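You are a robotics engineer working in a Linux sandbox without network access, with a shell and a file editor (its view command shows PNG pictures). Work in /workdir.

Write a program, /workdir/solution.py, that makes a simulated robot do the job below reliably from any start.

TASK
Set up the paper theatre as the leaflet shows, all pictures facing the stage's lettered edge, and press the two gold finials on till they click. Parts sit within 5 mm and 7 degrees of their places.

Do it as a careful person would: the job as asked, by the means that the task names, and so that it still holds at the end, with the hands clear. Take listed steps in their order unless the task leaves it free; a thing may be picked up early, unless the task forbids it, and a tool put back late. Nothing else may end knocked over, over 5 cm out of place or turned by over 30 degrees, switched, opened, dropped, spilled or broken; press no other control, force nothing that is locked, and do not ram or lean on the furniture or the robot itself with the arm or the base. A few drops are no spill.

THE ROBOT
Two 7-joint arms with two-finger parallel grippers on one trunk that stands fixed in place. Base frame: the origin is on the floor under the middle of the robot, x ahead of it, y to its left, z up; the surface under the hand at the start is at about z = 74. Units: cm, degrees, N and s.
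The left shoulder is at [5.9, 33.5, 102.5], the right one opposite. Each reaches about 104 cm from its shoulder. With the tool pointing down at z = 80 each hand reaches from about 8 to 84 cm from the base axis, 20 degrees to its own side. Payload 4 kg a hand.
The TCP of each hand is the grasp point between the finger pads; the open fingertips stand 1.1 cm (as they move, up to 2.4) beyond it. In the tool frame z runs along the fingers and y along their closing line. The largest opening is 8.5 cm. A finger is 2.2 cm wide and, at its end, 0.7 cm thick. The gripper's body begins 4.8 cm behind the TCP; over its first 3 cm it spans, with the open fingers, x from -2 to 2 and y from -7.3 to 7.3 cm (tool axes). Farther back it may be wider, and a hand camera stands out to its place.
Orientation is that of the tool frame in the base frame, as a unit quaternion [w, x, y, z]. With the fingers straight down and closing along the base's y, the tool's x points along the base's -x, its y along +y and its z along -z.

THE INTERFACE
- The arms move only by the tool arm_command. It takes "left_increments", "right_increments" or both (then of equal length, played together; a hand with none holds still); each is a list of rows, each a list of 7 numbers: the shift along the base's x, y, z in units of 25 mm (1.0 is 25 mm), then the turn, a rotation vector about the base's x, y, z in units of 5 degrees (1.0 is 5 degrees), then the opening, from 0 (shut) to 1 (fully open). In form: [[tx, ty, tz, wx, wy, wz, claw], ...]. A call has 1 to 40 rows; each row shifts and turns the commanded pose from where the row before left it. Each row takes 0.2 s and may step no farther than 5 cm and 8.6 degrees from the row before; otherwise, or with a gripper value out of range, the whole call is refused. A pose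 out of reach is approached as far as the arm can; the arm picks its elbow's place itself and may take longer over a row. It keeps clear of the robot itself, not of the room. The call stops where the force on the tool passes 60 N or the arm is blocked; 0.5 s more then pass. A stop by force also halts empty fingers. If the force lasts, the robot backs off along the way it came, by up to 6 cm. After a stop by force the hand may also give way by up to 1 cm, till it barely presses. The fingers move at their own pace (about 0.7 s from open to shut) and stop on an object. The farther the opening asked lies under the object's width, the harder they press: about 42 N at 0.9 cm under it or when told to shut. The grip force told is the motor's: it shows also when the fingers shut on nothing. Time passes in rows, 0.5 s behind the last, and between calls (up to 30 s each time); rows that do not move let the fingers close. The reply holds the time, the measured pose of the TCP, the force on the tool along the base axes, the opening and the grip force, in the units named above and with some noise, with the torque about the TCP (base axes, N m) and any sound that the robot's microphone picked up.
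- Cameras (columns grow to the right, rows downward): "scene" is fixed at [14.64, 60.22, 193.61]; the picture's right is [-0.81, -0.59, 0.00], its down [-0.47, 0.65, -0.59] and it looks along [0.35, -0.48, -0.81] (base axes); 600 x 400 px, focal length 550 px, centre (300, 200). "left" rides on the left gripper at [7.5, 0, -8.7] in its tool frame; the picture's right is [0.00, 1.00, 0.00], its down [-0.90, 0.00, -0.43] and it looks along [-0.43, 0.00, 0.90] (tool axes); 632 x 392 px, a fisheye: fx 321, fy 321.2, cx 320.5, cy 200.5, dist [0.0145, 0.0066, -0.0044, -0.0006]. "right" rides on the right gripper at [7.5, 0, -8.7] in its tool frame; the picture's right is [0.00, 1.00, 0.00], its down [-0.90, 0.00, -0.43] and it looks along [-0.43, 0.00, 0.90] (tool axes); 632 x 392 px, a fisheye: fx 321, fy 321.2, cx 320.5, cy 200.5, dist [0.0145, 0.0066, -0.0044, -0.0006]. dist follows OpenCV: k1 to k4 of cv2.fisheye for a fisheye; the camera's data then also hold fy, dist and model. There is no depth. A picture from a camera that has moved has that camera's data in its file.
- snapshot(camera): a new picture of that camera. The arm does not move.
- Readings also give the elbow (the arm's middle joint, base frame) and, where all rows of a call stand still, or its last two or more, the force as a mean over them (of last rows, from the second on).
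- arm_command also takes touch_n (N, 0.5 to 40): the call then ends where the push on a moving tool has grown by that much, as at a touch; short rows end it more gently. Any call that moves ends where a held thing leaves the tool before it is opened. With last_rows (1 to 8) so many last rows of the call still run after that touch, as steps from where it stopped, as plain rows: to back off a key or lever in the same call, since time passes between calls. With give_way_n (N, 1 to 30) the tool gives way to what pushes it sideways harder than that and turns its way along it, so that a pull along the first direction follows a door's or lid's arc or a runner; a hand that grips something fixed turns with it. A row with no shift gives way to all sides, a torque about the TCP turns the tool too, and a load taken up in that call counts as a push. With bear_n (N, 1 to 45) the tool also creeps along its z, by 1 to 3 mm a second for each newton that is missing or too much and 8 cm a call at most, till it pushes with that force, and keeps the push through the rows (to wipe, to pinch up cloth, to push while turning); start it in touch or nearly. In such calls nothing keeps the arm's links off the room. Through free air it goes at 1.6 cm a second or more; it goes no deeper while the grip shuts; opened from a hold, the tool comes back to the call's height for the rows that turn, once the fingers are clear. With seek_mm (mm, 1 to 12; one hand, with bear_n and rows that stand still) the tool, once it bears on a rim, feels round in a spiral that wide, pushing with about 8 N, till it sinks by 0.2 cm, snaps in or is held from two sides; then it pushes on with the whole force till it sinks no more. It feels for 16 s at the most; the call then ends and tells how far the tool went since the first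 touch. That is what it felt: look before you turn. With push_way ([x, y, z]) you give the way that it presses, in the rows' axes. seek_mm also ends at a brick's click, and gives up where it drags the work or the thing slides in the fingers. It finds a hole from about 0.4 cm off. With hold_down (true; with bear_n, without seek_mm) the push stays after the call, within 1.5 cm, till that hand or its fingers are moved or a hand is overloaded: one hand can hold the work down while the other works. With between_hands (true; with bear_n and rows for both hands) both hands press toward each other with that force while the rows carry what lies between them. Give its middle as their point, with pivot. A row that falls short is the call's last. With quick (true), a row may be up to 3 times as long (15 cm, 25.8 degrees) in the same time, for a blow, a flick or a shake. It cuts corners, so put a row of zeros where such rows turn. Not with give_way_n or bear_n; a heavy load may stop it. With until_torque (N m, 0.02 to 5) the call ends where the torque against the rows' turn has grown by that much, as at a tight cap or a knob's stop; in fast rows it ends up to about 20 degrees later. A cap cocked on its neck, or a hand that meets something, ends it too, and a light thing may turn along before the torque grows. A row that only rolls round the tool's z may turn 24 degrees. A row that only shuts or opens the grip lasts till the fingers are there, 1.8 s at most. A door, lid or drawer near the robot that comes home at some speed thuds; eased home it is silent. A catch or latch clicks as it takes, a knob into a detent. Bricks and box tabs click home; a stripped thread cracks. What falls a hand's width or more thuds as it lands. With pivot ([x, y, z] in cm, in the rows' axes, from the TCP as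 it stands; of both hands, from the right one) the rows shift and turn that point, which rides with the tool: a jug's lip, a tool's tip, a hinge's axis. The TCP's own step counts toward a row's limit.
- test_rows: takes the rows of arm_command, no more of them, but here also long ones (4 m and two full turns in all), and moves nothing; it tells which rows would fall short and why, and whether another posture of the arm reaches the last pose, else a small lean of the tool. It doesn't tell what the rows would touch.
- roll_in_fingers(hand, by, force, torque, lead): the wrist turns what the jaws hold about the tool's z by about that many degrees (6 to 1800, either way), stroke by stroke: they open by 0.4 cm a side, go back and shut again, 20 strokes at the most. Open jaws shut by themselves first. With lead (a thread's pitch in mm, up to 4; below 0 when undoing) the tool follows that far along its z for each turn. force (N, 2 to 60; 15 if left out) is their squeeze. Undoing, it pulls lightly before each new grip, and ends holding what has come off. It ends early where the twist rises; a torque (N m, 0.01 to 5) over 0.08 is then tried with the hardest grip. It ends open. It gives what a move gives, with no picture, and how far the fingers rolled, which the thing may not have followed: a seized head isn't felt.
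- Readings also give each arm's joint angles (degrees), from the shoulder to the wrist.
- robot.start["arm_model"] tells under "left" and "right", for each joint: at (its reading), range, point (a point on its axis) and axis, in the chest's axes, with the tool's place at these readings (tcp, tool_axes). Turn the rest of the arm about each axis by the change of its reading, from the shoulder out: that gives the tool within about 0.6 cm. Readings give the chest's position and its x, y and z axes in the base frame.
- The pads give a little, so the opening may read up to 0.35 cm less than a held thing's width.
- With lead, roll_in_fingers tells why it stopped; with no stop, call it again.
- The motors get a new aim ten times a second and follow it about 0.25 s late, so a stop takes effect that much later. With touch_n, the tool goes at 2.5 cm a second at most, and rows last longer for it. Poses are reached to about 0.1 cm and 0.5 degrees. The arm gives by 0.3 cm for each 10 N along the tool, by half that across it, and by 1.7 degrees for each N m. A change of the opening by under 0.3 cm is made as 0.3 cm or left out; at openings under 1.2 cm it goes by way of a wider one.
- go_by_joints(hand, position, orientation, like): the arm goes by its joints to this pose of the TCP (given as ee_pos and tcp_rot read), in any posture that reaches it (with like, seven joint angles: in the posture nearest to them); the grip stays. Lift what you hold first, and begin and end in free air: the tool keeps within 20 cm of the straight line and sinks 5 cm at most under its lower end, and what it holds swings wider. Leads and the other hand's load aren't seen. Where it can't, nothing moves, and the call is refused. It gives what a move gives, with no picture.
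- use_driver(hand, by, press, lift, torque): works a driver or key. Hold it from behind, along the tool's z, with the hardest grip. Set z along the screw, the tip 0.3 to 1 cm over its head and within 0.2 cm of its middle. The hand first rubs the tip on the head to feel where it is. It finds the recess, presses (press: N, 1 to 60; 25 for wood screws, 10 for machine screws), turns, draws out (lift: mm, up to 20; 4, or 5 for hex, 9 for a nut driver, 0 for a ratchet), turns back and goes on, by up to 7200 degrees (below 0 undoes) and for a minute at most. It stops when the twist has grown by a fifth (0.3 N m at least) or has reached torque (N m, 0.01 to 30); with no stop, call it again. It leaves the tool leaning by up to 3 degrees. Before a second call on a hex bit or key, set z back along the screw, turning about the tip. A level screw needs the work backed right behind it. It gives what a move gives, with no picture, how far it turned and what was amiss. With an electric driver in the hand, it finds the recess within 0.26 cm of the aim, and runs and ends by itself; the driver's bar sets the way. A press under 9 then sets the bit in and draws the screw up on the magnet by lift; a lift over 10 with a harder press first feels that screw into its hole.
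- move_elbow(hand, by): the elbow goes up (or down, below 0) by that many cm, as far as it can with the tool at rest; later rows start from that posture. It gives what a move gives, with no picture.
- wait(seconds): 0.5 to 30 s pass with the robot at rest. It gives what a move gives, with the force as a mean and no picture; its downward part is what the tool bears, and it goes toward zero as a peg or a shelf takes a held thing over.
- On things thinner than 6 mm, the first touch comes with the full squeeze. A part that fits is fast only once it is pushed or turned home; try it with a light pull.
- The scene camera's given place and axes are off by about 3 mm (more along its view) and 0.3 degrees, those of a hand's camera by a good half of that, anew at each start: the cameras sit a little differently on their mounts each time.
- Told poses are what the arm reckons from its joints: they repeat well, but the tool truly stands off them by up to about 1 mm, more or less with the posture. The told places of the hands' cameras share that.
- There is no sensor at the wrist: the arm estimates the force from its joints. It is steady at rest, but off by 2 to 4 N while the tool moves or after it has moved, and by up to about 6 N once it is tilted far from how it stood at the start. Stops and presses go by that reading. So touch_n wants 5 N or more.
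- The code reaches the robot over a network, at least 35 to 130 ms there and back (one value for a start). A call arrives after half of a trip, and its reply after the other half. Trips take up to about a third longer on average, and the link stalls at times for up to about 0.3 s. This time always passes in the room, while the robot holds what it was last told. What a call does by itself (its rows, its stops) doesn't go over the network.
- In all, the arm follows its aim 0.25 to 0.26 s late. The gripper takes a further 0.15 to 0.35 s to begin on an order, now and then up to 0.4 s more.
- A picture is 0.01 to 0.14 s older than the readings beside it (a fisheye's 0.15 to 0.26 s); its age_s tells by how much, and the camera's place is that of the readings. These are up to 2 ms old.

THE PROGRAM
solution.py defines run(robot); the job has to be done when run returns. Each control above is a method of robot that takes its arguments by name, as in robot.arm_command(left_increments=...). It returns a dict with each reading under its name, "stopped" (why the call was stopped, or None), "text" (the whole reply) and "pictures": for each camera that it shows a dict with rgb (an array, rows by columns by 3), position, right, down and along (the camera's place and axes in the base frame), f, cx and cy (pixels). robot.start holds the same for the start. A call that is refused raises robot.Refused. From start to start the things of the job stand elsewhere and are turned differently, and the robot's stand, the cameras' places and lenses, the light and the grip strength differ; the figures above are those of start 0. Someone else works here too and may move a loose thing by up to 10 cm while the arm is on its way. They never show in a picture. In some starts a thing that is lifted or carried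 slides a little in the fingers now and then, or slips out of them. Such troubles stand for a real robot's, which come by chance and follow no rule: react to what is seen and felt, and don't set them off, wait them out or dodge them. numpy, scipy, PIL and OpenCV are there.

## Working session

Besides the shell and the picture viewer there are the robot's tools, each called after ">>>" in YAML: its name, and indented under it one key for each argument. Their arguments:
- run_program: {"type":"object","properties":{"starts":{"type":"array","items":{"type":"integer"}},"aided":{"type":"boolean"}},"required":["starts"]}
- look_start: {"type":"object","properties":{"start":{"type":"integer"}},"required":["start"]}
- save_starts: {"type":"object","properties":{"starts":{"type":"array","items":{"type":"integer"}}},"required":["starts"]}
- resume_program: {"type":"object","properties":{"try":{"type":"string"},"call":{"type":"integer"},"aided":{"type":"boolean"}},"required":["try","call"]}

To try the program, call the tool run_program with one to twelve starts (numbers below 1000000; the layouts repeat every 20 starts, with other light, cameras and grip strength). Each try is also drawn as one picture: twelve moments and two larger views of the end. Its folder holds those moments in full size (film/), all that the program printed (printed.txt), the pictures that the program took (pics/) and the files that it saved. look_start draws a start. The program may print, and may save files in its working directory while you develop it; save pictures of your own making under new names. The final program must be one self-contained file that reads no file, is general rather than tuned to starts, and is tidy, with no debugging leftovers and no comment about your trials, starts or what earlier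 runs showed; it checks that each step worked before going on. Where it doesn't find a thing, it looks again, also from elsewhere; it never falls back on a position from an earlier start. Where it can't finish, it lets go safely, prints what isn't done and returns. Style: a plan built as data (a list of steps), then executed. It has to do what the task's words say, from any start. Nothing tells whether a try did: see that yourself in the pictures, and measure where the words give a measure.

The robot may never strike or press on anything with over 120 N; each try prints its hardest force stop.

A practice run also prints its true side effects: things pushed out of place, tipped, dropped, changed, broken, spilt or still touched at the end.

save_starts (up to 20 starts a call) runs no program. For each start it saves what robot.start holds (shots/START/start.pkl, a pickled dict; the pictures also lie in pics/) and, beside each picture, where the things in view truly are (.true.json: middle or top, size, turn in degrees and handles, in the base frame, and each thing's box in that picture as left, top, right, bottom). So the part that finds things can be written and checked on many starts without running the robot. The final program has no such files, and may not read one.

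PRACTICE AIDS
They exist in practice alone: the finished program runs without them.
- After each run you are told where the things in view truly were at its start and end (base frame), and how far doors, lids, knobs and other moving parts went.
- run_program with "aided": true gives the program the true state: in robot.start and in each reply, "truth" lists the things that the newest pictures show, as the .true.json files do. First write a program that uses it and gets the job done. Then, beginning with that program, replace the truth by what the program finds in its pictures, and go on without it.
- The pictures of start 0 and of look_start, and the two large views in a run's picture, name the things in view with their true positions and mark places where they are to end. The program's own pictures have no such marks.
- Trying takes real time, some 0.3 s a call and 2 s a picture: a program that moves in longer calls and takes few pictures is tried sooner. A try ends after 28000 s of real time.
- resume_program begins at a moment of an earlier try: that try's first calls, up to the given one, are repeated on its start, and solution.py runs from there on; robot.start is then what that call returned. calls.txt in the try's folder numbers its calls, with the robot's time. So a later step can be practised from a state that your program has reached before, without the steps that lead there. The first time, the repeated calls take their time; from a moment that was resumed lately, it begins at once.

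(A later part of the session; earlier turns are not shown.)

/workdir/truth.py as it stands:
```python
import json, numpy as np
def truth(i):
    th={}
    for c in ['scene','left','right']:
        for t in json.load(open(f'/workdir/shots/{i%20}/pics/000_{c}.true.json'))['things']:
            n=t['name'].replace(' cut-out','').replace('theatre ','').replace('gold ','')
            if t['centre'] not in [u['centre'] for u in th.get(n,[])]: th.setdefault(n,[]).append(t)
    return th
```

```bash
cd /workdir && cat src/f_looking.py; cat src/z_debug.py
```

```text
# ---------------------------------------------------------------- looking

# From where a thing is best seen: the direction from it to the eye, and how far off.
Sight = namedtuple("Sight", "bearing elevation distance")
WORK_AREA = (36, 92, -56, 60)
ADRIFT = (1, 1, 1, 10, 10, 10)  # the leeway of a part that nothing guides
SURVEYS = ({"left": (52, 17, 104, 0, 5, 0), "right": (52, -19, 104, 0, 5, 0)},
           {"left": (46, 36, 106, -15, 10, 0), "right": (48, -6, 106, 0, 10, 0)},
           {"left": (48, 6, 106, 0, 10, 0), "right": (46, -36, 106, 15, 10, 0)})


def front_of(pose):
    """The bearing toward which a part's picture faces."""
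    return yaw_of(pose) - 90


def toward_arm(arm, pose):
    """The bearing from a pose to the arm's shoulder."""
    x, y, _ = arm.chain.shoulder - pose[:3, 3]
    return np.degrees(np.arctan2(y, x))


def outlooks(rig, arm, thing, pose, sight, near):
    """Tool poses from which the hand's camera would see a thing well: the best, and likest to near, first."""
    screens = rig.scene.screens(thing) + rig.other(arm).bulk(thing)
    own, near, target = Gripper.at(arm.opening).boxes, aim_of(near), apply(pose, thing.focus)

    @cache
    def seen_from(swerve, rise, farther):
        way = turn(2, sight.bearing + swerve) @ turn(1, -min(sight.elevation + rise, 88))
        eye = target + (sight.distance + farther) * way[:3, 0]
        points = apply(pose, thing.edges(apply(inverse(pose), eye)).points)
        some = points[::len(points) // 40 + 1]
        return eye, some[~screens.hide(eye, some)], len(points) / max(len(some), 1), len(points)

    def cost(option):
        swerve, rise, farther, spin, tilt = option
        return abs(swerve) / 300 + abs(rise) / 200 + farther / 80 + abs(spin) / 600 + abs(tilt - 0.5 * near[4]) / 500

    waiting, whole = [], max(seen_from(0, 0, 0)[3], 1)
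    options = product((0, -20, 20, -40, 40), (0, 12, -12, 24), (0, 5, 11),
                      (0, -30, 30, -60, 60, -90, 90, -135, 135, 180), (0, 20, -20, 40, -40))
    for index, option in enumerate(sorted(options, key=cost)):
        while waiting and waiting[0][0] <= cost(option):
            yield heappop(waiting)[2]
        eye, points, weight, _ = seen_from(*option[:3])
        tool = tool_pose((0, 0, 0, near[3] + option[3], option[4], 0))
        tool[:3, 3] = eye - (tool @ arm.camera)[:3, 3]
        if len(points) and arm.chain.spare(tool) > 1.5 and arm.chain.ease(tool) > 13:
            camera = Camera(arm.lens, tool @ arm.camera, own.moved(tool))
            share = min(1.0, weight * (camera.sees(points) & camera.frames(camera.project(points), 25)).sum() / whole)
            if share > 0.3:
                heappush(waiting, (cost(option) + 0.7 * (1 - share), index, tool))
    while waiting:
        yield heappop(waiting)[2]


def look_at(rig, arm, thing, sight, near=None, pose=None):
    """Takes the hand to where it sees the thing, and gives its view."""
    obstacles = rig.obstacles(arm)
    tools = outlooks(rig, arm, thing, thing.pose if pose is None else pose, sight, arm.tool if near is None else near)
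    clear = (tool for tool in tools if all(obstacles.clearance(tool, opening) > 1.0 for opening in (arm.opening, 2.0)))
    for tool in islice(clear, 25):
        route = rig.route(arm, tool)
        if route is not None:
            rig.follow(arm, route[0])
            return rig.snapshot(arm)
    raise Unseen(f"the {arm.hand} hand can't get a view of the {thing.name}")


def views_of(rig, arm, thing, swerves, elevation, distance):
    """Views of a thing from those of these sides that the hand can get to, counted from the arm's own side."""
    for swerve in swerves:
        with suppress(Unseen):
            yield look_at(rig, arm, thing, Sight(toward_arm(arm, thing.pose) + swerve, elevation, distance))


def dressed(scene, slab):
    """The edges of a slab together with those of the parts on it, as a function of the eye."""
    riders = scene.riders(slab)

    def edges(eye):
        sets = []
        for thing, local in [(slab, np.eye(4))] + [(part, part.local) for part in riders]:
            own = thing.edges(apply(inverse(local), eye)).moved(local)
            others = sum((part.boxes.moved(part.local) for part in riders if part is not thing),
                         Boxes() if thing is slab else slab.boxes.moved(shift(z=-0.2)))
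            sets.append(own.only(~others.hide(eye, own.points)))
        return Edges.joined(sets)

    return edges


def around(pose, shifts, turns):
    return np.array([pose @ placed(x, y, 0, yaw) for yaw, x, y in product(turns, shifts, shifts)])


def find_slabs(scene, views):
    """Searches the whole table for the stage and the boards, which it tells apart by what stands on them."""
    found = {}
    for kind in ([scene.stage], scene.boards):
        rim, rated = partial(slab_edges, kind[0].size, kind[0].to_table), []
        for pose in sweep_level(views, rim(50 * UP), kind[0].top, WORK_AREA, range(0, 180, 3)):
            near = around(pose, np.arange(-2.4, 2.5, 0.4), range(-4, 5, 2))
            fit = fit_pose(rim, near[match_poses(rim, near, views, 0.4).argmax()], views, (1, 1, 0, 0, 0, 3), (0.6, 0.3))
            for slab, flip in product(kind if fit.count > 25 else (), (0, 180)):
                whole = fit_pose(dressed(scene, slab), fit.pose @ turn(2, flip), views, (0.5, 0.5, 0, 0, 0, 1), (0.3, 0.15))
                stayed = slab.pose is not None and gap(whole.pose, slab.pose)[0] < 15 and gap(whole.pose, slab.pose)[1] < 60
                if whole.share > 0.25:
                    rated.append((whole.share * whole.count * (3 if stayed else 1), slab, whole.pose))
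        for _, slab, pose in sorted(rated, key=lambda entry: -entry[0]):
            if slab not in found and all(gap(pose, other)[0] > 20 for other in found.values()):
                found[slab] = pose
    return found


def find_room(scene, views):
    """Finds the leaflet, and the right wall by the end of the green table top."""
    poses = [placed(x, y, TABLE_Z, yaw) for x, y, yaw
             in product(np.arange(75, 97, 1.5), np.arange(-21, 22, 1.5), range(-105, -74, 3))]
    scores = match_poses(scene.leaflet.edges, poses, views, 1.0, most=60)
    fit = fit_pose(scene.leaflet.edges, poses[scores.argmax()], views, (2, 2, 0, 0, 0, 4), (1.2, 0.6, 0.3))
    if scores.max() > 0.35 and fit.share > 0.3:
        scene.leaflet.put(fit.pose)
    end = Edges.line((40, 0, 0), (95, 0, 0), (0, -1, 0), (0, 1, 0.3), 0.0, spacing=1.0)
    poses = [shift(0, y, TABLE_Z) for y in np.arange(-74, -50, 0.5)]
    scores = match_poses(lambda eye: end, poses, views, 1.2, scene.screens())
    if scores.max() > 0.4:
        end = poses[scores.argmax()][1, 3]
        scene.wall = end + np.clip(UNSEEN_WALL - 2 - end, 0.5, 2)


def gold_balls(scene, view, screens):
    """The gold balls that one view shows lying about: (how sure, middle)."""
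    _, reddish, yellowish = np.moveaxis(view.tones, -1, 0)
    gold = np.clip((yellowish - 0.9) / 0.5, 0, 1) * np.clip((0.95 - np.abs(reddish - 0.6)) / 0.3, 0, 1)
    gold = cv2.GaussianBlur(gold.astype(np.float32), (0, 0), 1.5)
    spots = np.stack(np.meshgrid(np.arange(25, 105, 0.4), np.arange(-68, 68, 0.4), 0), -1).reshape(-1, 3)
    spots[:, 2] = scene.ground(spots) + BALL_RADIUS
    spots = spots[sample(gold, view.project(spots))[:, 0] > 0.3]
    spots = spots[view.sees(spots + 0.5 * UP) & ~screens.hide(view.eye, spots + 0.5 * UP, 0.4)]
    if not len(spots):
        return []
    toward = unit(view.eye - spots)
    first, angle = unit(np.cross(toward, (0.6, 0.8, 0.01)))[:, None], np.arange(12)[:, None] * np.pi / 6
    ring = np.cos(angle) * first + np.sin(angle) * np.cross(toward[:, None], first)
    inside, outside = (sample(gold, view.project(spots[:, None] + radius * ring))[..., 0].mean(1) for radius in (0.75, 1.7))
    scores, balls = inside - outside, []
    while scores.max() > 0.3:
        best = scores.argmax()
        fit = fit_pose(Finial.ball, shift(*spots[best]), [view], (0.5, 0.5, 0.3, 0, 0, 0), (0.5, 0.25), screens)
        if fit.share > 0.4 and fit.count > 9:
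            balls.append((scores[best] * fit.count, fit.pose[:3, 3]))
        scores[norm(np.cross(spots - spots[best], toward[best])) < 2.0] = 0
    return balls


def spot_finials(rig, views):
    """Notes where the loose finials lie; one that isn't in sight stays where it was last seen."""
    scene, held = rig.scene, [arm.load for arm in rig.arms.values()]
    loose = [part for part in map(scene.parts.get, FINIALS) if part.base is not scene.stage and part not in held]
    screens = scene.screens(*loose) + (Boxes() if scene.leaflet.pose is None else bulk_of([scene.leaflet]))
    seen = sorted((ball for view in views for ball in gold_balls(scene, view, screens)), key=lambda ball: -ball[0])
    hidden = [part.pose[:3, 3] for part in loose if part.pose is not None
              and not any(view.sees(part.pose[None, :3, 3] + 0.5 * UP, screens)[0] for view in views)]
    balls = []
    for ball in [middle for _, middle in seen] + hidden:
        if len(balls) < len(loose) and all(norm(ball - other) > 2.1 for other in balls):
            balls.append(ball)
    for part in loose:
        if part.pose is not None:
            balls.sort(key=lambda ball: norm(ball - part.pose[:3, 3]))
        part.put(shift(*balls.pop(0)) if balls else None)


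def hover(rig, arm, aim):
    """Takes the open hand to an aim high over the table, or near it."""
    rig.go(arm, *(tool_pose(np.add(aim, (0, 0, rise, arm.side * spin, 0, 0)))
                  for spin, rise in product((0, 25, -40), (0, 6))))
    rig.set_opening(arm, 8.5)


def survey(rig):
    """Looks over the table from above, from further places as long as something is missing.

    While a part is held, only the free hand looks, and only the stage is needed.
    """
    views, arms = [], [arm for arm in rig.arms.values() if arm.load is None]
    needed = rig.scene.slabs if len(arms) == 2 else [rig.scene.stage]
    for arm in sorted(rig.arms.values(), key=Arm.outboard):
        if arm not in arms or arm.outboard() < 12:
            rig.rest(arm)
    for aims in SURVEYS:
        for arm in sorted(arms, key=lambda arm: -abs(aims[arm.hand][1])):
            hover(rig, arm, aims[arm.hand])
        views += [rig.snapshot(arm) for arm in arms]
        found = find_slabs(rig.scene, views)
        if all(slab in found for slab in needed):
            for slab, pose in found.items():
                slab.put(pose)
            find_room(rig.scene, views + [rig.view(rig.robot.snapshot(camera="scene")["pictures"]["scene"])])
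            return spot_finials(rig, views)
    raise Trouble("the stage and the two boards aren't all to be seen")


def calibrate(rig, hand):
    """Learns how the hand's camera sits on its mount, by seeing the stage from four sides."""
    arm, stage = rig.arms[hand], rig.scene.stage
    rig.rest(rig.other(arm))
    rig.set_opening(arm, 8.5)
    views = []
    for quarter, (x, y) in enumerate(((-8, 7), (0, -2), (-5, 7), (0, -2))):
        aims = [(*stage.pose[:3, 3] + (x, arm.side * y, height), arm.side * 90 * quarter, 0, 0) for height in (13, 18, 24)]
        rig.go(arm, *(arm.chain.drawn_in(tool_pose(aim), 2.0) for aim in aims))
        views.append(rig.snapshot(arm))
    edges = dressed(rig.scene, stage)
    fits = [fit_pose(edges, stage.pose @ turn(2, flip), views, (1, 1, 0, 0, 0, 3), (0.6, 0.3)) for flip in (0, 180)]
    mount, fit = fit_mount(edges, max(fits, key=lambda fit: fit.count).pose, views, arm.mount)
    if fit.share < 0.45:
        raise Trouble("the stage isn't where it was seen")
    arm.mount = mount
    stage.put(fit.pose)


def track(rig, slab, view, *held):
    """Takes the slab's pose anew from a close view."""
    screens = rig.scene.screens(slab, *rig.scene.riders(slab)) + sum(held, Boxes())
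    fit = fit_pose(dressed(rig.scene, slab), slab.pose, [view], (0.5, 0.5, 0, 0, 0, 1), (0.5, 0.25, 0.1), screens)
    if fit.share < 0.3 or fit.count < 20:
        raise Trouble(f"the {slab.name} isn't where it was seen")
    slab.put(fit.pose)


def check_unmoved(rig, part, view):
    """Makes sure that a part, or the board that carries it, is still where it was seen."""
    scene, board = rig.scene, part.base
    thing, edges = (part, part.all_edges) if board is None else (board, dressed(scene, board))
    fit = fit_pose(edges, thing.pose, [view], (0.5, 0.5, 0, 0, 0, 0), screens=scene.screens(thing, *scene.riders(thing)))
    if fit.expected > 12 and (fit.share < 0.25 or gap(fit.pose, thing.pose)[0] > 0.4):
        raise Trouble(f"the {thing.name} has moved")


def measure(rig, part, views, guess, leeway):
    """The part's pose near a guess, or None if it isn't seen there."""
    fit = fit_pose(part.edges, guess, views, leeway, screens=rig.scene.screens(part))
    return fit.pose if fit.share > 0.35 and fit.count > 10 else None


def resting_poses(scene, part, patch, fall):
    """Poses of a part that has fallen so, all over a patch: one set for each way that it may be turned."""
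    steps = np.arange(-patch.radius, patch.radius, 0.8)
    spots = np.array([(x, y, 0) for x, y in product(steps, steps) if np.hypot(x, y) < patch.radius]) + patch.pose[:3, 3]
    body = part.points[::len(part.points) // 30] - part.focus
    for yaw in np.linspace(0, 360, int(np.clip(6 * norm(body).max(), 26, 72)), endpoint=False):
        way = turn(2, yaw) @ turn(0, fall[0]) @ turn(1, fall[1])
        points = spots[:, None] + apply(way, body)
        rises = (scene.ground(points.reshape(-1, 3)).reshape(len(spots), -1) - points[..., 2]).max(1) + 0.1
        poses = np.tile(way, (len(spots), 1, 1))
        poses[:, :3, 3] = spots + rises[:, None] * UP - apply(way, part.focus)
        yield poses


def measure_fallen(rig, part, patch, views):
    """The pose of a part that lies, leans or stands anyhow on a patch; None if it isn't there."""
    scene, middle = rig.scene, shift(*(part.points.min(0) + part.points.max(0)) / 2)
    screens, best = scene.screens(part), Fit(None, 0, 0)
    fitted = partial(fit_pose, part.all_edges, views=views, leeway=ADRIFT, spans=(0.6, 0.4, 0.25, 0.1), screens=screens)

    def guesses():
        board, local = scene.home_of(part)
        yield [board.pose @ local, scene.place_of(part)]
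        for fall in part.falls:
            rated = []
            for poses in resting_poses(scene, part, patch, fall):
                scores = match_poses(part.all_edges, poses, views, 0.35, screens, most=40)
                rated.append((scores.max(), poses[scores.argmax()]))
            yield [pose for _, pose in sorted(rated, key=lambda entry: -entry[0])[:3]]

    for poses in guesses():
        fits = [fitted(pose) for pose in poses]
        fits += [fitted(fit.pose @ middle @ turn(0, 180) @ inverse(middle)) for fit in fits if fit.share > 0.6]
        best = max([best] + [fit for fit in fits if fit.count > 70], key=lambda fit: fit.share ** 4 * fit.count)
        if best.share > 0.82:
            break
    return best.pose if best.share > 0.7 else None


def find_fallen(rig, part):
    """Searches where the part was lost, then all round that, and looks at what it finds from close by."""
    patches = [Patch(*part.lost_at + 14 * np.array(step)) for step in product((0, -1, 1), repeat=2)]
    for patch in sorted(patches, key=lambda patch: norm(patch.pose[:2, 3] - part.lost_at)):
        arm = rig.arms["left" if patch.pose[1, 3] > 0 else "right"]
        rig.rest(rig.other(arm))
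        rig.set_opening(arm, 8.5)
        views = list(islice(views_of(rig, arm, patch, (0, -90, 90, 180, -45, 45), 60, 31), 4))
        part.put(measure_fallen(rig, part, patch, views) if views else None)
        if part.pose is not None:
            close = Patch(*apply(part.pose, part.focus)[:2], radius=5)
            views += islice(views_of(rig, arm, close, (45, -45, 135, -135), 58, 21), 2)
            fit = fit_pose(part.all_edges, part.pose, views, ADRIFT, screens=rig.scene.screens(part))
            part.put(fit.pose if fit.share > 0.65 else None)
        if part.pose is not None:
            return
    raise Trouble(f"the {part.name} is nowhere to be seen")


def measure_finial(rig, part, views, middle):
    """The pose of a finial whose ball is near this point, whichever way it is turned; None if there is none."""
    screens = rig.scene.screens(part)
    ball = fit_pose(part.ball, shift(*middle), views, (0.4, 0.4, 0.4, 0, 0, 0), (0.6, 0.3), screens).pose
    floor = shift(*ball[:2, 3], rig.scene.ground(ball[None, :3, 3])[0])
    lying = abs(ball[2, 3] - floor[2, 3] - BALL_RADIUS) < 0.6
    if lying:
        ball = fit_pose(part.ball, raised(floor, BALL_RADIUS), views, (0.4, 0.4, 0.03, 0, 0, 0), (0.6, 0.3), screens).pose
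    turns = [turn(2, 137.5 * index) @ turn(1, np.degrees(np.arccos(0.4 - (index + 0.5) / 65))) for index in range(90)]
    scores = np.array([match_poses(part.edges, [ball @ way], views, 0.1, screens)[0] for way in turns])
    fits = [fit_pose(part.edges, ball @ turns[index], views, (0.06, 0.06, 0.06, 10, 10, 0), (0.3, 0.15, 0.1), screens)
            for index in np.argsort(-scores)[:4]]
    best = max(fits, key=lambda fit: fit.share * fit.count)
    standing = fit_pose(part.edges, raised(floor, BALL_HEIGHT), views, part.leeway, (0.3, 0.15, 0.1), screens)
    best = standing if standing.share > best.share and standing.count > 15 else best
    return best.pose if best.share > 0.5 and best.count > 15 else None


def measure_peg(part, view, place):
    """A finial's place, by its peg."""
    near = around(place, np.arange(-0.9, 0.91, 0.1), (0,))
    fit = fit_pose(part.peg, near[match_poses(part.peg, near, [view], 0.1).argmax()], [view], part.leeway, (0.2, 0.1))
    if fit.share < 0.35:
        raise Trouble(f"the peg for the {part.name} isn't to be seen")
    return fit.pose


# ================================================================ DEBUG LAYER
import pickle, time, traceback, base64, zlib
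np.set_printoptions(precision=2, suppress=True, linewidth=200)
DBG = dict(call=0, t=0.0, snap=0, truth={}, rig=None, step=0)
_logf = open("log.txt", "w")


def log(*a, show=False):
    s = f"[{DBG['call']:3d} {DBG['t']:5.0f}] " + " ".join(str(x) for x in a)
    _logf.write(s + "\n"); _logf.flush()
    if show: print(s)


def state_of(rig):
    sc = rig.scene
    things = [sc.leaflet, *sc.slabs, *sc.parts.values()]
    return dict(wall=sc.wall, step=DBG['step'], call=DBG['call'],
                settled={t.name: t.settled for t in things}, things={t.name: (t.base and t.base.name, t.local) for t in things},
                arms={h: dict(tool=a.tool, joints=a.joints, opening=a.opening, asked=a.asked, sent=a.sent, mount=a.mount, camera=a.camera,
                              load=a.load and a.load.name, carried=a.carried) for h, a in rig.arms.items()})


def restore(rig, st, readings=True):
    sc = rig.scene
    things = {t.name: t for t in [sc.leaflet, *sc.slabs, *sc.parts.values()]}
    sc.wall = st['wall']
    for n, (b, l) in st['things'].items():
        things[n].base, things[n].local, things[n].settled = things.get(b), l, st.get('settled', {}).get(n, b == 'stage')
    for h, d in st['arms'].items():
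        for k, v in d.items():
            if readings or k not in ('tool', 'joints', 'opening'):
                setattr(rig.arms[h], k, things.get(v) if k == 'load' else v)


class Spy:
    def __init__(self, robot):
        self.r, self.Refused, self.start = robot, robot.Refused, RESUME['first'] if RESUME else robot.start
        DBG['first'] = {k: v for k, v in self.start.items()}
        pickle.dump(DBG['first'], open("first.pkl", "wb"))

    def __getattr__(self, name):
        def call(**kw):
            pred = None
            if name == 'arm_command' and not any('increments' not in k for k in kw):
                a = DBG['rig'].arms['left' if 'left_increments' in kw else 'right']
                q, P = a.joints, a.tool.copy()
                for r in np.array(kw[a.hand + '_increments']):
                    N = nudge([0, 0, 0, *r[3:6] * 5]) @ P; N[:3, 3] = P[:3, 3] + r[:3] * 2.5; P = N
                    q, pl = a.chain.follow(q, P)
                    if q is None: break
                pred = None if q is None else pl[3]
                q0 = a.joints
            try: rep = getattr(self.r, name)(**kw)
            except self.Refused:
                log('REFUSED', name, kw); raise
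            if pred is not None and not rep['stopped'] and len(kw[a.hand + '_increments']) > 3:
                DBG.setdefault('moves', []).append((DBG['call'] + 1, a.hand, q0, a.tool, kw[a.hand + '_increments'], rep[a.hand + '_joint angles'], rep[a.hand + '_elbow'], pred, rep['time'] - DBG['t']))
                pickle.dump(DBG['moves'], open('moves.pkl', 'wb'))
            DBG['call'] += 1
            DBG['t'] = rep.get('time', DBG['t'])
            for t in rep.get('truth', []) if isinstance(rep.get('truth'), list) else (rep.get('truth') or {}).get('things', []):
                DBG['truth'].setdefault(t['name'], {})[DBG['call']] = DBG['truth'].get(t['name'], {}).get(DBG['call'], []) + [t]
            if name == 'snapshot':
                DBG['snap'] += 1
                pic = rep['pictures'][kw['camera']]
                pickle.dump(dict(picture=pic, camera=kw['camera'], state=state_of(DBG['rig']), truth=rep.get('truth')), open(f"s{DBG['call']:04d}.pkl", "wb"))
                log('snapshot', kw['camera'])
            elif name != 'wait':
                h = kw.get('hand') or ('left' if 'left_increments' in kw else 'right')
                opts = {k: v for k, v in kw.items() if 'increments' not in k and k not in ('hand', 'position', 'orientation', 'like')}
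                if 'like' in kw: opts = f"J {np.round(rep[h + '_joint angles'])}" + (' LIKEOFF' if np.abs(np.subtract(rep[h + '_joint angles'], kw['like'])).max() > 10 else '')
                extra = {k: v for k, v in rep.items() if not k.startswith(('left', 'right', 'chest')) and k not in ('time', 'stopped', 'text', 'pictures', 'truth') and not k.startswith(('stopped in', 'stops so', 'hardest'))}
                log(name[:4], h[0], len(kw.get(h + '_increments', [])), opts or '', aim_of(pose_of(rep[h + '_ee_pos'], rep[h + '_tcp_rot'])),
                    'F', np.array(rep[h + '_wrist_force']).round(1), 'op', rep[h + '_opening'], rep[h + '_grasp_force'], 'E', np.round(rep[h + '_elbow']), '' if pred is None or rep['stopped'] or norm(pred - rep[h + '_elbow']) < 1.5 else f"OFF {norm(pred - rep[h + '_elbow']):.1f}", extra or '',
                    ('STOP ' + rep['stopped'][:90]) if rep['stopped'] else '')
            return rep
        return call


def true_of(name):
    key = [k for k in DBG['truth'] if name.split()[-1 if 'post' in name or 'finial' in name else 0] in k]
    if not key: return None
    c = max(DBG['truth'][key[0]])
    return [(c, t['centre'], t['yaw'], t['tilt']) for t in DBG['truth'][key[0]][c]]


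def overlay(tag, view, edges):
    im = cv2.resize(np.ascontiguousarray(view.lens['rgb'][:, :, ::-1]), None, fx=2, fy=2, interpolation=cv2.INTER_CUBIC)
    if len(edges.points):
        for u in view.project(edges.only(view.sees(edges.points)).points):
            cv2.circle(im, (int(2 * u[0] + 1), int(2 * u[1] + 1)), 1, (255, 255, 0), -1)
    cv2.imwrite(f"o{DBG['call']:04d}_{tag}.jpg", im)


_fit_pose = fit_pose
def fit_pose(edges_of, pose, views, leeway, spans=(0.5, 0.25, 0.1), screens=None):
    fit = _fit_pose(edges_of, pose, views, leeway, spans, screens)
    import sys
    who = sys._getframe(1).f_code.co_name
    if who not in ('<genexpr>', 'find_slabs', 'find_room', '<listcomp>', 'calibrate'):
        d = inverse(pose) @ fit.pose
        name = getattr(getattr(edges_of, '__self__', None), 'name', 'slab')
        log('fit', who, name, f"share {fit.share:.2f} n {fit.count}", 'moved', d[:3, 3], rotvec(d), 'at', fit.pose[:3, 3], round(yaw_of(fit.pose), 1),
            '' if name == 'slab' else true_of(name) or '')
        overlay(name.replace(' ', '_'), views[-1], edges_of(apply(inverse(fit.pose), views[-1].eye)).moved(fit.pose))
    return fit


_fit_mount = fit_mount
def fit_mount(*a):
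    mount, fit = _fit_mount(*a)
    log('mount', mount, f"share {fit.share:.2f} n {fit.count}", fit.pose[:3, 3], round(yaw_of(fit.pose), 2), true_of('stage') or '')
    return mount, fit


_Trouble_init = Trouble.__init__
def _tinit(self, *a):
    Exception.__init__(self, *a)
    log('TROUBLE', *a)
Trouble.__init__ = _tinit

_Rig_init = Rig.__init__
def _rinit(self, robot):
    _Rig_init(self, robot)
    DBG['rig'] = self
    if RESUME is not None:
        restore(self, RESUME)
Rig.__init__ = _rinit
RESUME = None


def traced(index, action):
    def step(rig, *arguments):
        DBG['step'] = index
        pickle.dump(state_of(rig), open(f"step{index:02d}_c{DBG['call']:04d}.pkl", "wb"))
        log('STEP', index, action.__name__, *arguments, f'cpu {time.process_time():.0f}')
        return action(rig, *arguments)
    step.__name__, step.__doc__ = action.__name__, action.__doc__
    return step


_run = run
def run(robot):
    first = 0 if RESUME is None else RESUME['step']
    if RESUME is not None:
        DBG['call'] = RESUME['call']
    PLAN[:] = [(step[0], traced(i, step[1]), *step[2:]) for i, step in enumerate(PLAN) if i >= first]
    try:
        _run(Spy(robot))
    except Exception:
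        log(traceback.format_exc(), show=True)
    log('END', f'cpu {time.process_time():.0f}', show=True)
```

```bash
cd /workdir && cat lg.sh tmp/fk.py ed.py; ls runs | tail -30; grep -n "TROUBLE\|STEP" runs/033_start163/log.txt | tail -12
```

```text
#!/bin/bash
# lg.sh run from to : compact log
awk -v a=$2 -v b=$3 '{n=substr($0,2,3)+0} n>=a && n<=b' /workdir/runs/$1/log.txt | grep -v "snapshot" | sed "s/{'stopped in.*STOP/STOP/; s/  */ /g; s/\[ /[/g; s/ \]/]/g; s/E \[[^]]*\]//; s/'touch_n': /t/" | cut -c1-${4:-165}
"""fake robot set to a saved state"""
import sys,os,re,ast
ARGS=sys.argv[1:]
exec(open('/workdir/fake.py').read().split("if __name__")[0])
exec(open('/workdir/src/z_debug.py').read().split("def state_of")[1].split("class Spy")[0].join(["def state_of",""]))
exec(open('/workdir/tmp/why.py').read())
def load(f): return pickle.load(open(f,'rb'))
def calls(run): return sorted(int(f[-8:-4]) for f in glob.glob(f'/workdir/runs/{run}/s[0-9]*.pkl'))
_seize=seize
def seize(rig,arm,part,hold):
    rig.robot.thick=hold.pinch or part.thickness; _seize(rig,arm,part,hold)
    print('     seize',arm.hand,aim_of(hold.take),'pinch',round(hold.pinch,1),'merit',round(hold.merit,1),'grip',aim_of(hold.grip))
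pick_up=_shut
_mp=match_poses
def match_poses(edges,poses,views,*a,**k):
    if sys._getframe(1).f_code.co_name=='inspect_load':
        held=sys._getframe(1).f_locals['held']; return -np.array([gap(p,held)[0]+gap(p,held)[1] for p in poses])
    return _mp(edges,poses,views,*a,**k)
_go=Rig.go
def go(self,arm,*goals):
    try: return _go(self,arm,*goals)
    except Trouble:
        if os.environ.get('WHY'):
            print('goals',len(goals))
            for g in goals[:int(os.environ['WHY'])]: why(self,arm,g,2)
        raise
Rig.go=go
def at(run,st):
    i=int(run.split('start')[1])%20
    install(i); R=Fake(i); R.start=load(f'/workdir/runs/{run}/first.pkl'); rig=Rig(R); restore(rig,st); R.info=''
    for h,a in rig.arms.items():
        R.P[h]=a.tool.copy(); R.q[h]=a.joints.copy(); R.r[h+'_opening']=a.opening; a.sent=a.tool
        R.r[h+'_ee_pos']=list(a.tool[:3,3]); R.r[h+'_tcp_rot']=list(np.roll(Rotation.from_matrix(a.tool[:3,:3]).as_quat(),1)); R.r[h+'_joint angles']=list(np.degrees(a.joints))
    return rig
def attempt(rig,f,*a):
    t0=time.time()
    try: f(rig,*a); print(f'     OK robot {rig.robot.t:.0f} cpu {time.time()-t0:.0f}',flush=True)
    except Trouble as e: print(f'     TROUBLE {e} robot {rig.robot.t:.0f} cpu {time.time()-t0:.0f}',[f.name for f in traceback.extract_tb(e.__traceback__)][1:],flush=True)
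def sub(f,a,b,n=1):
    f='/workdir/src/'+[g for g in __import__('os').listdir('/workdir/src') if g.startswith(f)][0]
    s=open(f).read(); assert s.count(a)>=1,('missing',f,a); assert n==0 or s.count(a)==1,('ambiguous',f,a); open(f,'w').write(s.replace(a,b))
def swap(f,start,end,new):
    """replaces from the text 'start' up to (not including) the text 'end' (None: to the file's end)"""
    f='/workdir/src/'+[g for g in __import__('os').listdir('/workdir/src') if g.startswith(f)][0]
    s=open(f).read(); assert s.count(start)==1,('start',s.count(start),start); i=s.index(start); j=len(s) if end is None else s.index(end,i+1)
    open(f,'w').write(s[:i]+new+s[j:])
031_start150
031_start151
031_start152
031_start153
031_start154
031_start155
031_start156
031_start157
032_start160
032_start161
032_start162
032_start163
032_start164
032_start165
032_start166
032_start167
032_start168
032_start169
033_start163
033_start164
033_start170
033_start171
033_start172
033_start173
033_start174
033_start175
033_start176
033_start177
033_start178
033_start179
196:[175   334] STEP 10 set_part left toadstool cpu 33
218:[194   369] STEP 11 set_part right snail cpu 36
257:[230   432] STEP 12 set_part right first post cpu 41
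282:[252   473] STEP 13 set_part right second post cpu 45
308:[275   519] STEP 14 sight_posts right cpu 52
323:[289   565] STEP 15 set_part right arch cpu 54
347:[310   611] STEP 16 press_finial right first finial cpu 58
440:[382   764] STEP 17 press_finial right second finial cpu 70
513:[440   881] TROUBLE the second finial hasn't clicked
522:[450   898] STEP 17 press_finial right second finial cpu 83
533:[459   926] STEP 18 check_theatre cpu 84
589:[475   948] STEP 19 clear_hands cpu 85
```

```bash
cd /workdir && cat fake.py both.sh; cat tmp/ds.py | head -40; cat mkres.py
```

```text
"""Offline planning test: a kinematic robot, truth instead of vision."""
import sys, glob, pickle, time, traceback
sys.path.insert(0,'/workdir')
from truth import truth
for f in sorted(glob.glob('/workdir/src/[a-h]_*.py')): exec(compile(open(f).read(),f,'exec'))
np.set_printoptions(precision=1,suppress=True,linewidth=200)
WALLS={4:-57,11:-57.5,14:-59,17:-60,3:-61,1:-62,13:-61,7:-61}
class Fake:
    class Refused(Exception): pass
    def __init__(s,i):
        s.start=pickle.load(open(f'/workdir/shots/{i}/start.pkl','rb')); s.r={k:v for k,v in s.start.items() if k not in('pictures',)}
        s.ch={h:Chain(s.start['arm_model'][h],pose_from_axes(s.start['chest position'],s.start['chest axes'])) for h in HANDS}
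        s.P={h:pose_of(s.r[h+'_ee_pos'],s.r[h+'_tcp_rot']) for h in HANDS}; s.q={h:np.radians(s.r[h+'_joint angles']) for h in HANDS}
        s.t=0; s.thick=0.3; s.snaps=0
    def arm_command(s,**kw):
        for h in HANDS:
            rows=kw.get(h+'_increments')
            if rows is None: continue
            assert 1<=len(rows)<=40
            for r in (rows[:1] if len(rows)>20 and kw.get('touch_n',0)>20 else rows):
                r=np.array(r); assert norm(r[:3])<=2 and norm(r[3:6])*5<=8.6 and 0<=r[6]<=1
                P=nudge([0,0,0,*r[3:6]*5])@s.P[h]; P[:3,3]=s.P[h][:3,3]+r[:3]*2.5; s.P[h]=P
                q,_=s.ch[h].follow(s.q[h],P)
                if q is None: print('   !! IK fail',h,aim_of(P))
                else: s.q[h]=q
                s.t+=max(.2,norm(r[:3]) if 'touch_n' in kw else 0)
            if abs(rows[-1][6]*8.5-s.r[h+'_opening'])>.5 and len(rows)==1: s.t+=.8
            s.r[h+'_ee_pos']=list(s.P[h][:3,3]); s.r[h+'_tcp_rot']=list(np.roll(Rotation.from_matrix(s.P[h][:3,:3]).as_quat(),1))
            s.r[h+'_joint angles']=list(np.degrees(s.q[h])); s.r[h+'_opening']=max(rows[-1][6]*8.5,s.thick)
        s.t+=.6; return dict(s.r,stopped='touch' if kw.get('touch_n',0)>20 else None,heard='snap' if kw.get('touch_n',0)>20 else None)
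    def go_by_joints(s,hand,position,orientation,like):
        h=hand; q=np.radians(like); s.t+=np.degrees(np.abs(q-s.q[h])).max()/20+.7; s.q[h]=q; s.P[h]=pose_of(position,orientation); s.elb=getattr(s,'elb',0)+1
        s.r[h+'_ee_pos']=position; s.r[h+'_tcp_rot']=orientation; s.r[h+'_joint angles']=like
        return dict(s.r,stopped=None)
    def wait(s,seconds): s.t+=seconds; return dict(s.r,stopped=None)
    def snapshot(s,camera): s.snaps+=1; return {'pictures':{camera:s.start['pictures'][camera]}}
def true_scene(scene,i):
    T=truth(i); st=T['stage'][0]; out={scene.stage:placed(*st['centre'][:2],77,st['yaw'])}
    for b,n,o in ((scene.boards[0],'toadstool',(4,-11)),(scene.boards[1],'snail',(-8.5,-8))):
        t=T[n][0]; out[b]=placed(*t['centre'][:2],75.6,t['yaw'])@shift(-o[0],-o[1])
    return out
_room,_fit=find_room,fit_pose
def install(i):
    G=globals()
    G['find_slabs']=lambda scene,views:true_scene(scene,i)
    def fr(scene,views):
        G['fit_pose']=_fit; _room(scene,views); G['fit_pose']=lambda e,pose,*a,**k:Fit(pose,100,100)
        end=WALLS.get(i,-63); scene.wall=end+np.clip(-58-end,.5,2)
        if scene.leaflet.pose is None: print('no leaflet')
    G['find_room']=fr
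    G['fit_pose']=lambda e,pose,*a,**k:Fit(pose,100,100)
    FIN=[]
    for t in truth(i)['finial']:
        b=np.radians(t['yaw']); FIN.append(shift(*t['centre'][:2],(75.6 if t['centre'][2]>76 else 74)+(1.5 if t['tilt']==0 else 1.09))@turn(2,np.random.RandomState(i+len(FIN)+SEED).uniform(0,360))@turn(1,t['tilt']))
    done=set()
    def spot(rig,views):
        for n,p in zip(FINIALS,FIN):
            if n not in done: done.add(n); rig.scene.parts[n].put(p)
    G['spot_finials']=spot
    G['measure_finial']=lambda rig,part,views,m: part.pose if part.pose is not None else rig.arms['right'].tool@rig.arms['right'].carried
    G['log']=lambda *a:None
    G['fit_mount']=lambda e,pose,v,m:(m,Fit(pose,100,100))
_shut=pick_up
def pick_up(rig,arm,part,hold):
    rig.robot.thick=part.thickness; _shut(rig,arm,part,hold); rig.robot.info=f"take {aim_of(hold.take)} grip z{hold.grip[2,3]:.1f} spare {arm.chain.spare(hold.take):.1f} room {rig.obstacles(arm).clearance(hold.take,part.thickness+PLAY):.2f}"
_let=let_go
def let_go(rig,arm,base=None):
    rig.robot.info+=f" | put {aim_of(arm.tool)} spare {arm.chain.spare(arm.tool):.1f} room {rig.obstacles(arm).clearance(arm.tool,arm.load.thickness+PLAY):.2f} J {np.degrees(arm.joints).round()}"; rig.robot.thick=.3; _let(rig,arm,base)
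_lay=set_down
def set_down(rig,arm):
    rig.robot.lays=getattr(rig.robot,'lays',0)+1; p=arm.load; a=aim_of(arm.tool); t0=np.degrees(np.arccos(np.clip((arm.tool@arm.carried)[2,2],-1,1))); _lay(rig,arm)
    t1=np.degrees(np.arccos(np.clip(p.pose[2,2],-1,1))); VERB and print("   lay",a,t0.round(),"->",aim_of(arm.tool),t1.round(),'J',np.degrees(arm.joints).round())
    b=np.degrees(np.arctan2(p.pose[1,2],p.pose[0,2]))
    p.put(shift(*p.pose[:2,3],75.5) if t1<25 else shift(*p.pose[:2,3],75.09)@turn(2,b+np.random.uniform(-15,15))@turn(1,95))
measure_peg=lambda part,view,place:place
Finial.in_fingers=Post.in_fingers=lambda s,v,p:p
import os
VERB=sys.argv[1:2]==['v']
SEED=int(os.environ.get('SEED',0)); FIRST=int(os.environ.get('FIRST',0))
def trial(i,verbose):
    install(i); R=Fake(i); rig=Rig(R); t0=time.time(); bad=[]
    for k,(_,action,*a) in enumerate(PLAN):
        if 2<k<FIRST:
            if len(a)>1: p=rig.scene.parts[a[1]]; p.put(rig.scene.place_of(p),rig.scene.stage)
            continue
        t=time.time(); R.info=''
        try: action(rig,*a)
        except Trouble as e:
            bad.append(f'{a}: {e}'); print('   TROUBLE',a,e,R.info)
            if len(a)>1:
                rig.arms[a[0]].load=None; p=rig.scene.parts[a[1]]; p.put(rig.scene.place_of(p),rig.scene.stage); R.thick=.3
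        if verbose: print(f'{R.t:5.0f} cpu {time.time()-t:4.1f}',action.__name__[:4],*a,R.info)
    print(f'start {i}: robot {R.t:.0f} s, cpu {time.time()-t0:.0f} s, snaps {R.snaps} elbows {getattr(R,"elb",0)} lays {getattr(R,"lays",0)}',bad,flush=True)
if __name__=='__main__':
    for i in sys.argv[2:]: trial(int(i),sys.argv[1]=='v')
#!/bin/bash
# both.sh v|q : fake planning on all 20 layouts, two processes
cd /workdir; export OMP_NUM_THREADS=1
python3 fake.py $1 0 1 2 3 4 5 6 7 8 9 > tmp/o1.txt 2>&1 &
python3 fake.py $1 10 11 12 13 14 15 16 17 18 19 > tmp/o2.txt 2>&1; wait; cat tmp/o1.txt tmp/o2.txt
exec(open('/workdir/lib.py').read())
import re,ast
def drops(pattern='019_start*'):
    out=[]
    for f in sorted(glob.glob(f'/workdir/runs/{pattern}/log.txt')):
        run=f.split('/')[-2]
        for l in open(f):
            if ' DROP ' in l:
                name,rng,spot,tr=[x.strip() for x in l.split(' DROP ')[1].split('|')]
                a,b=map(int,rng.split()); spot=np.array(spot.split(),float); tr=ast.literal_eval(tr)
                cs=[c for c in calls(run) if a<c<=b]
                out.append((run,name,cs,spot,tr))
    return out
def true_centre(run,name,cs,spot,tr):
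    if 'post' not in name: return tr[0]
    first=load(f'/workdir/runs/{run}/s{cs[0]:04d}.pkl')
    return min(tr,key=lambda t:norm(np.array(t[1][:2])-spot)+(t[3]<5)*8)
"""mkres.py run call [step] : writes tmp/res.py, the program's state at that call"""
import sys,pickle,base64,glob,zlib,numpy as np
run,c=sys.argv[1:3]
f=glob.glob(f'/workdir/runs/{run}/step*_c{int(c):04d}.pkl')
st=pickle.load(open(f[0],'rb')) if f else pickle.load(open(f'/workdir/runs/{run}/s{int(c):04d}.pkl','rb'))['state']
if len(sys.argv)>3: st['step']=int(sys.argv[3])
first=pickle.load(open(f'/workdir/runs/{run}/first.pkl','rb')); first.pop('truth',None)
for p in first['pictures'].values(): p['rgb']=np.zeros_like(p['rgb'])
st['first']=first
open('/workdir/tmp/res.py','w').write(f"\nRESUME = pickle.loads(zlib.decompress(base64.b64decode({base64.b64encode(zlib.compress(pickle.dumps(st,2)))!r})))\n")
print('step',st['step'],'call',st['call'])
```

```bash
cd /workdir && ./lg.sh 033_start163 428 460 200 | grep -v "measure_fallen\|gold_balls\|measure_finial\|find_slabs\|find_room"; ./lg.sh 033_start163 372 382 200 | grep -v fit
```

```text
[428 852] arm_ r 4 [63.39 11.45 97.22 -107.87 -20.13 0.13] F [0.6 0.9 1.2] op 2.12 23.6  
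[429 854] arm_ r 7 {t8} [63.4 11.45 95.83 -107.85 -20.2 0.04] F [1.1 0.8 3.8] op 2.12 23.7  
[430 858] arm_ r 24 {t19} [63.53 11.75 95.26 -107.72 -21.52 0.45] F [0.6 0.6 3.6] op 2.12 23.6  STOP stopped in row 15 (right hand): the force on the tool changed by as much as was asked; the
[431 862] arm_ r 29 {t26} [63.82 11.98 95.28 -107.83 -22.91 0.71] F [-1.6 0. 3.6] op 2.12 23.7  STOP stopped in row 17 (right hand): the force on the tool changed by as much as was asked; the
[432 863] arm_ r 1 [63.79 12.04 95.19 -107.83 -22.91 0.71] F [-0.8 0.7 2.4] op 2.88 0.4  
[433 866] arm_ r 12 [55.17 0.86 98.94 -78.08 -19.88 0.19] F [0.4 1.8 -0.6] op 2.84 0.1  
[435 868] fit track slab share 0.60 n 259 moved [0.03 -0.01 0.] [0. 0. 0.31] at [55.9 -0.76 77.] -152.5 
[435 868] fit measure second finial share 1.00 n 21 moved [-0.23 0.11 0.03] [0. 0. 0.] at [63.62 11.98 94.13] -152.5 [(435, [41.3, 0.4, 93.9], -34.0, 0), (435, [63.6, 11.9, 94.1], -94.0, 0)]
[436 870] arm_ r 8 {t20} [55.18 0.94 100.55 -78.08 -19.88 0.19] F [0.7 1.3 -2.3] op 2.84 0.0  
[437 871] arm_ r 1 [55.17 0.93 100.55 -78.08 -19.88 0.19] F [0.6 1.4 -2.2] op 0.0 19.3  
[438 874] arm_ r 8 [63.03 10.98 98.18 -117.61 -20.15 0.08] F [1.2 -0.1 -0.8] op 0.0 19.4  
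[439 880] arm_ r 37 {t36} [63.56 11.32 97.5 -117.64 -22.99 1.25] F [0.8 -0.5 2.3] op 0.0 14.5  STOP stopped in row 27 (right hand): the force on the tool changed by as much as was asked; the
[440 881] arm_ r 2 [63.59 11.33 99.23 -117.82 -22.93 1.32] F [-0.1 0.6 0.2] op 0.0 19.0  
[440 881] TROUBLE the second finial hasn't clicked
[441 883] arm_ r 8 {t20} [63.57 11.34 100.65 -117.65 -22.84 1.29] F [0.1 0.6 -1.7] op 0.0 19.2  
[442 888] go_b r 0 J [-6. 4. 0. 102. -0. 74. 126.] [38.98 -36.03 105.02 -60.26 -0.21 0.14] F [1.8 0.8 -1.] op 0.0 19.4  
[443 891] arm_ r 10 [51.97 -18.97 103.97 0.23 5.16 -0.01] F [-0.3 -0.5 0.5] op 0.0 19.4  
[444 893] arm_ r 1 [52.02 -18.94 104.02 0.23 5.16 -0.01] F [-0.1 0.2 0.7] op 8.52 0.0  
[445 895] arm_ l 10 [52.01 16.95 103.96 0.11 4.81 -0.] F [0.6 2.5 -0.3] op 8.52 0.0  
[450 898] STEP 17 press_finial right second finial cpu 83
[451 905] arm_ l 10 [40. 40. 104.98 60. 0.04 -0.16] F [1.4 1.6 0.7] op 8.52 0.0  
[452 907] arm_ r 8 [64.19 4.42 104.26 0.02 19.81 0.11] F [-0.7 -0.3 -0.9] op 8.52 0.1  
[454 908] fit track slab share 0.73 n 328 moved [0.08 -0. 0.] [0. 0. -0.27] at [55.93 -0.82 77.] -153.0 
[454 908] fit measure second finial share 0.95 n 19 moved [-0.15 -0.11 0.02] [0. 0. 0.] at [63.58 12.02 94.12] -153.0 [(454, [41.2, 0.4, 93.9], -34.0, 0), (454, [63.6, 11.9, 94.1], -93.0, 0)]
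[455 910] arm_ r 1 [64.18 4.4 104.26 0.02 19.81 0.11] F [-0.7 -0.3 -0.9] op 0.0 19.1  
[456 917] go_b r 0 J [36. 46. 1. 49. -6. 65. 16.] [62.83 11.1 99.71 -129.8 -20.04 0.11] F [-0.1 1.2 -1.5] op 0.0 18.7  
[457 919] arm_ r 3 [62.81 11.14 98.24 -129.8 -20.04 0.11] F [2. -0.8 -1.7] op 0.0 19.2  
[458 924] arm_ r 37 {t36} [63.3 11.48 97.37 -129.9 -23.09 0.74] F [-1.5 0.5 3.1] op 0.0 14.2  {'heard': 'snap'} STOP stopped in row 27 (right hand): the force on the tool changed by as much as was ask
[459 926] arm_ r 2 [63.36 11.47 99.23 -129.9 -23.09 0.74] F [-0.1 0.4 -2.1] op 0.0 19.1  
[459 926] STEP 18 check_theatre cpu 84
[460 928] arm_ r 8 [46.55 -6.87 98.06 -129.79 -20.19 0.05] F [1.7 0.8 -0.5] op 0.0 19.4  
[373 749] arm_ r 4 {t12} [32.47 -22.15 77.08 -14.95 -20. 0.05] F [-1.5 0.8 1.4] op 3.4 0.0  
[374 750] arm_ r 1 [32.46 -22.15 77.09 -14.95 -20. 0.05] F [-1.5 0.8 1.5] op 2.12 23.9  
[375 752] arm_ r 3 [32.46 -22.14 79.11 -14.95 -20. 0.05] F [0.3 0.9 -1.] op 2.12 23.9  
[376 755] arm_ r 13 [43.53 -0.31 97.84 -17.5 -20.02 -0.17] F [-0.7 0.8 0.8] op 2.12 23.5  
[379 758] arm_ r 4 [41.82 0.28 97.27 -18.07 -20.02 -0.16] F [1. 0.4 1.] op 2.12 24.0  
[380 760] arm_ r 7 {t8} [41.77 0.34 95.84 -17.97 -19.92 -0.12] F [1. 0.7 3.7] op 2.12 23.5  
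[381 763] arm_ r 24 {t19} [41.87 0.39 95.21 -17.98 -19.8 0.61] F [0.7 1.8 0.1] op 2.12 23.9  {'heard': 'snap'} STOP stopped in row 12 (right hand): the force on the tool changed by as much as was aske
[382 764] arm_ r 1 [41.8 0.29 95.21 -17.87 -20.05 -0.01] F [-0.4 0.9 -1.] op 2.84 0.2  
[382 764] STEP 17 press_finial right second finial cpu 70
```

```bash
cd /workdir && grep -n "TROUBLE\|STEP 1[23]" runs/033_start176/log.txt | head -8; cat tmp/why.py; cat tmp/t3.py
```

```text
215:[192   372] TROUBLE the toadstool slipped out of the fingers
255:[225   476] TROUBLE the toadstool has moved
298:[262   564] TROUBLE the fingers missed the toadstool
395:[349   781] STEP 12 set_part right first post cpu 72
411:[363   804] TROUBLE the first post slipped out of the fingers
423:[372   819] STEP 12 set_part right first post cpu 78
474:[407   906] TROUBLE the right hand has no free way
487:[418   935] STEP 12 set_part right first post cpu 92
def why(rig,arm,goal,most=3):
    P=Planner(arm,rig.obstacles(arm),arm.opening,arm.load_points()); c=arm.chain; ob=P.obstacles
    print('from',aim_of(arm.tool),'J',np.degrees(arm.joints).round(),'clear',round(P.clearance(arm.tool),2),'link',round(ob.link_room(c.forward(arm.joints)[1]),1),'to',aim_of(goal),'clear',round(P.clearance(goal),2),'spare',round(c.spare(goal),1))
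    for tw in TWISTS[:most]:
        q=c.posture(goal,tw); print('  twist',tw,None if q is None else (np.degrees(q).round(),round(c.room(q)),round(ob.link_room(c.forward(q)[1]),1)))
    q=P.posture(goal,8)
    if q is None: return
    s=''
    for up in (0,):
        for out,back in detours(aim_of(arm.tool),aim_of(goal)):
            a=P.glide(arm.joints,out,min(TIGHT,P.clearance(arm.tool)-.05),ROOMY); b=P.glide(q,back,TIGHT,ROOMY)
            s+='x' if not a and not b else 'o' if not a else 'b' if not b else 's' if c.spare(b[0][-1])<1.5 else 'Y' if P.can_leap(a[1],b[1]) else 'l'
        s+=' '
    print('  ',s)
exec(open('/workdir/tmp/fk.py').read())
exec(open('/workdir/tmp/ds.py').read().split("import re,ast")[1])
D=drops()
for k in map(int,ARGS):
    f=f'/workdir/tmp/fallen{k}.pkl'
    if not os.path.exists(f): continue
    run,name,cs,spot,tr=D[k]; rig=at(run,load(f'/workdir/runs/{run}/s{cs[-1]:04d}.pkl')['state'])
    part=rig.scene.parts[name]; pose=load(f); part.put(None); part.lost_at=pose[:2,3]
    def find_fallen(rig,part): part.put(pose)
    print(k,run,name,pose[:3,3],'up',pose[:3,2],'front',-pose[:3,1],flush=True)
    attempt(rig,set_part,'left',name)
```

```bash
cd /workdir && ./lg.sh 033_start176 385 418 170 | grep -v "measure_fallen\|gold_balls\|measure_finial\|find_slabs\|find_room"; ls tmp/fallen*.pkl | wc -l; ls runs/033_start176/step12*
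```

```text
[385 856] go_b r 0 J [21. 56. 0. 34. 0. 90. -82.] [67.74 -9.31 95.28 119.33 0.04 0.16] F [-1.3 -1.4 0.] op 8.48 0.1  
[388 870] go_b r 0 J [18. 21. -0. 116. 0. 43. -79.] [40.36 -21.53 87.77 119.33 -0. 0.] F [-0.6 -2.1 0.1] op 8.48 0.2  
[389 872] arm_ r 3 [40.36 -21.5 86.28 119.33 0.04 0.16] F [-1. -1.3 -1.9] op 8.48 0.0  
[392 877] go_b r 0 J [60. 41. 2. 108. 40. 59. -148.] [38.69 -13.2 83.4 119.48 -40.12 0.03] F [-0.4 -1.6 -1.1] op 8.48 0.0  
[394 878] fit find_fallen first post share 0.88 n 584 moved [-0.01 0.04 0.01] [0.15 -0.02 -9.59] at [53.47 -28.99 77.24] -155.8 [(394, [72.5, -33.7, 83.9], -80.0, 0), (39
[395 882] arm_ r 1 [38.74 -13.18 83.41 119.57 -40.03 -0.04] F [-1.6 -2. -1.] op 2.56 0.1  
[396 887] go_b r 0 J [8. 41. -1. 93. -12. 54. -70.] [50.67 -20.8 81.82 111.96 11.35 5.59] F [0.6 -1.5 -1.6] op 2.56 0.1  
[398 888] fit check_unmoved first post share 0.89 n 102 moved [-0.02 -0.02 0.] [0. 0. 0.] at [53.48 -28.99 77.23] -155.8 [(398, [72.5, -33.7, 83.9], -80.0, 0), (398, [50.
[399 890] arm_ r 4 {t12} [49.96 -20.13 77.87 111.97 11.28 5.69] F [0.6 -0.9 0.3] op 2.56 0.1  
[400 893] arm_ r 9 {t6} [49.83 -20.02 76.71 111.95 11.25 5.53] F [-0.5 -4. 2.4] op 2.56 0.2  
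[401 894] arm_ r 1 [49.85 -19.98 76.69 112.09 11.26 5.94] F [-0.2 -2.4 2.9] op 1.36 18.2  
[402 895] arm_ r 3 [49.77 -19.98 78.66 111.98 11.32 5.85] F [-0.1 -0.7 -1.3] op 1.36 18.7  
[403 897] arm_ l 1 [40.05 40.04 104.99 60.1 0. 0.] F [0.1 2.8 1.6] op 2.64 0.2  
[404 898] arm_ r 3 [49.86 -20.02 82.65 111.98 11.38 5.75] F [0.8 -1.5 -0.9] op 1.36 18.8  
[405 905] go_b r 0 J [3. 56. -1. 116. -84. 94. 36.] [40. 0.01 96.98 95.81 95.6 -43.23] F [-1. -3.1 -0.4] op 1.36 17.9  
[407 906] fit hand_over first post share 0.65 n 56 moved [0.04 0.05 0.08] [0.28 0.14 0.] at [46.58 -0.82 90.03] 165.0 [(407, [72.5, -33.7, 83.9], -80.0, 0), (407, [40.3, 
[407 906] TROUBLE the right hand has no free way
[408 912] arm_ r 8 {t20} [39.95 0.01 109.02 95.86 95.45 -43.19] F [0.3 -4.1 -0.4] op 1.36 18.5  
[409 914] arm_ r 4 [39.97 0.01 118.03 95.91 95.5 -43.27] F [-0.4 -4.1 0.6] op 1.36 18.0  
[410 919] go_b r 0 J [1. 8. 4. 92. -0. 80. 4.] [42.85 -33.97 107.77 -178.4 0.23 -0.] F [-1.2 -1.6 -0.4] op 1.36 18.5  
[411 926] go_b r 0 J [-5. 8. -4. 92. 1. 80. 125.] [42.83 -33.94 107.69 -56.05 0.15 0.21] F [-0.9 -2.4 0.1] op 1.36 18.2  
[412 928] go_b r 0 J [-7. 3. -2. 79. 0. 98. 125.] [38.94 -36.02 117.99 -60. 0.11 -0.2] F [0.8 -1.4 -0.4] op 1.36 18.6  
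[413 929] arm_ r 5 [38.99 -36. 105.01 -60. 0.14 0.21] F [0. -1. 0.2] op 1.36 18.7  
[414 932] arm_ l 10 [51.95 16.96 104. -0.11 4.93 0.] F [1.5 0.2 0.] op 2.64 0.1  
[415 934] arm_ l 1 [51.94 16.97 103.99 -0.11 4.93 0.] F [1.5 0.2 0.1] op 8.52 0.0  
[418 935] STEP 12 set_part right first post cpu 92
37
runs/033_start176/step12_c0349.pkl
runs/033_start176/step12_c0372.pkl
runs/033_start176/step12_c0418.pkl
runs/033_start176/step12_c0436.pkl
runs/033_start176/step12_c0454.pkl
runs/033_start176/step12_c0472.pkl
```

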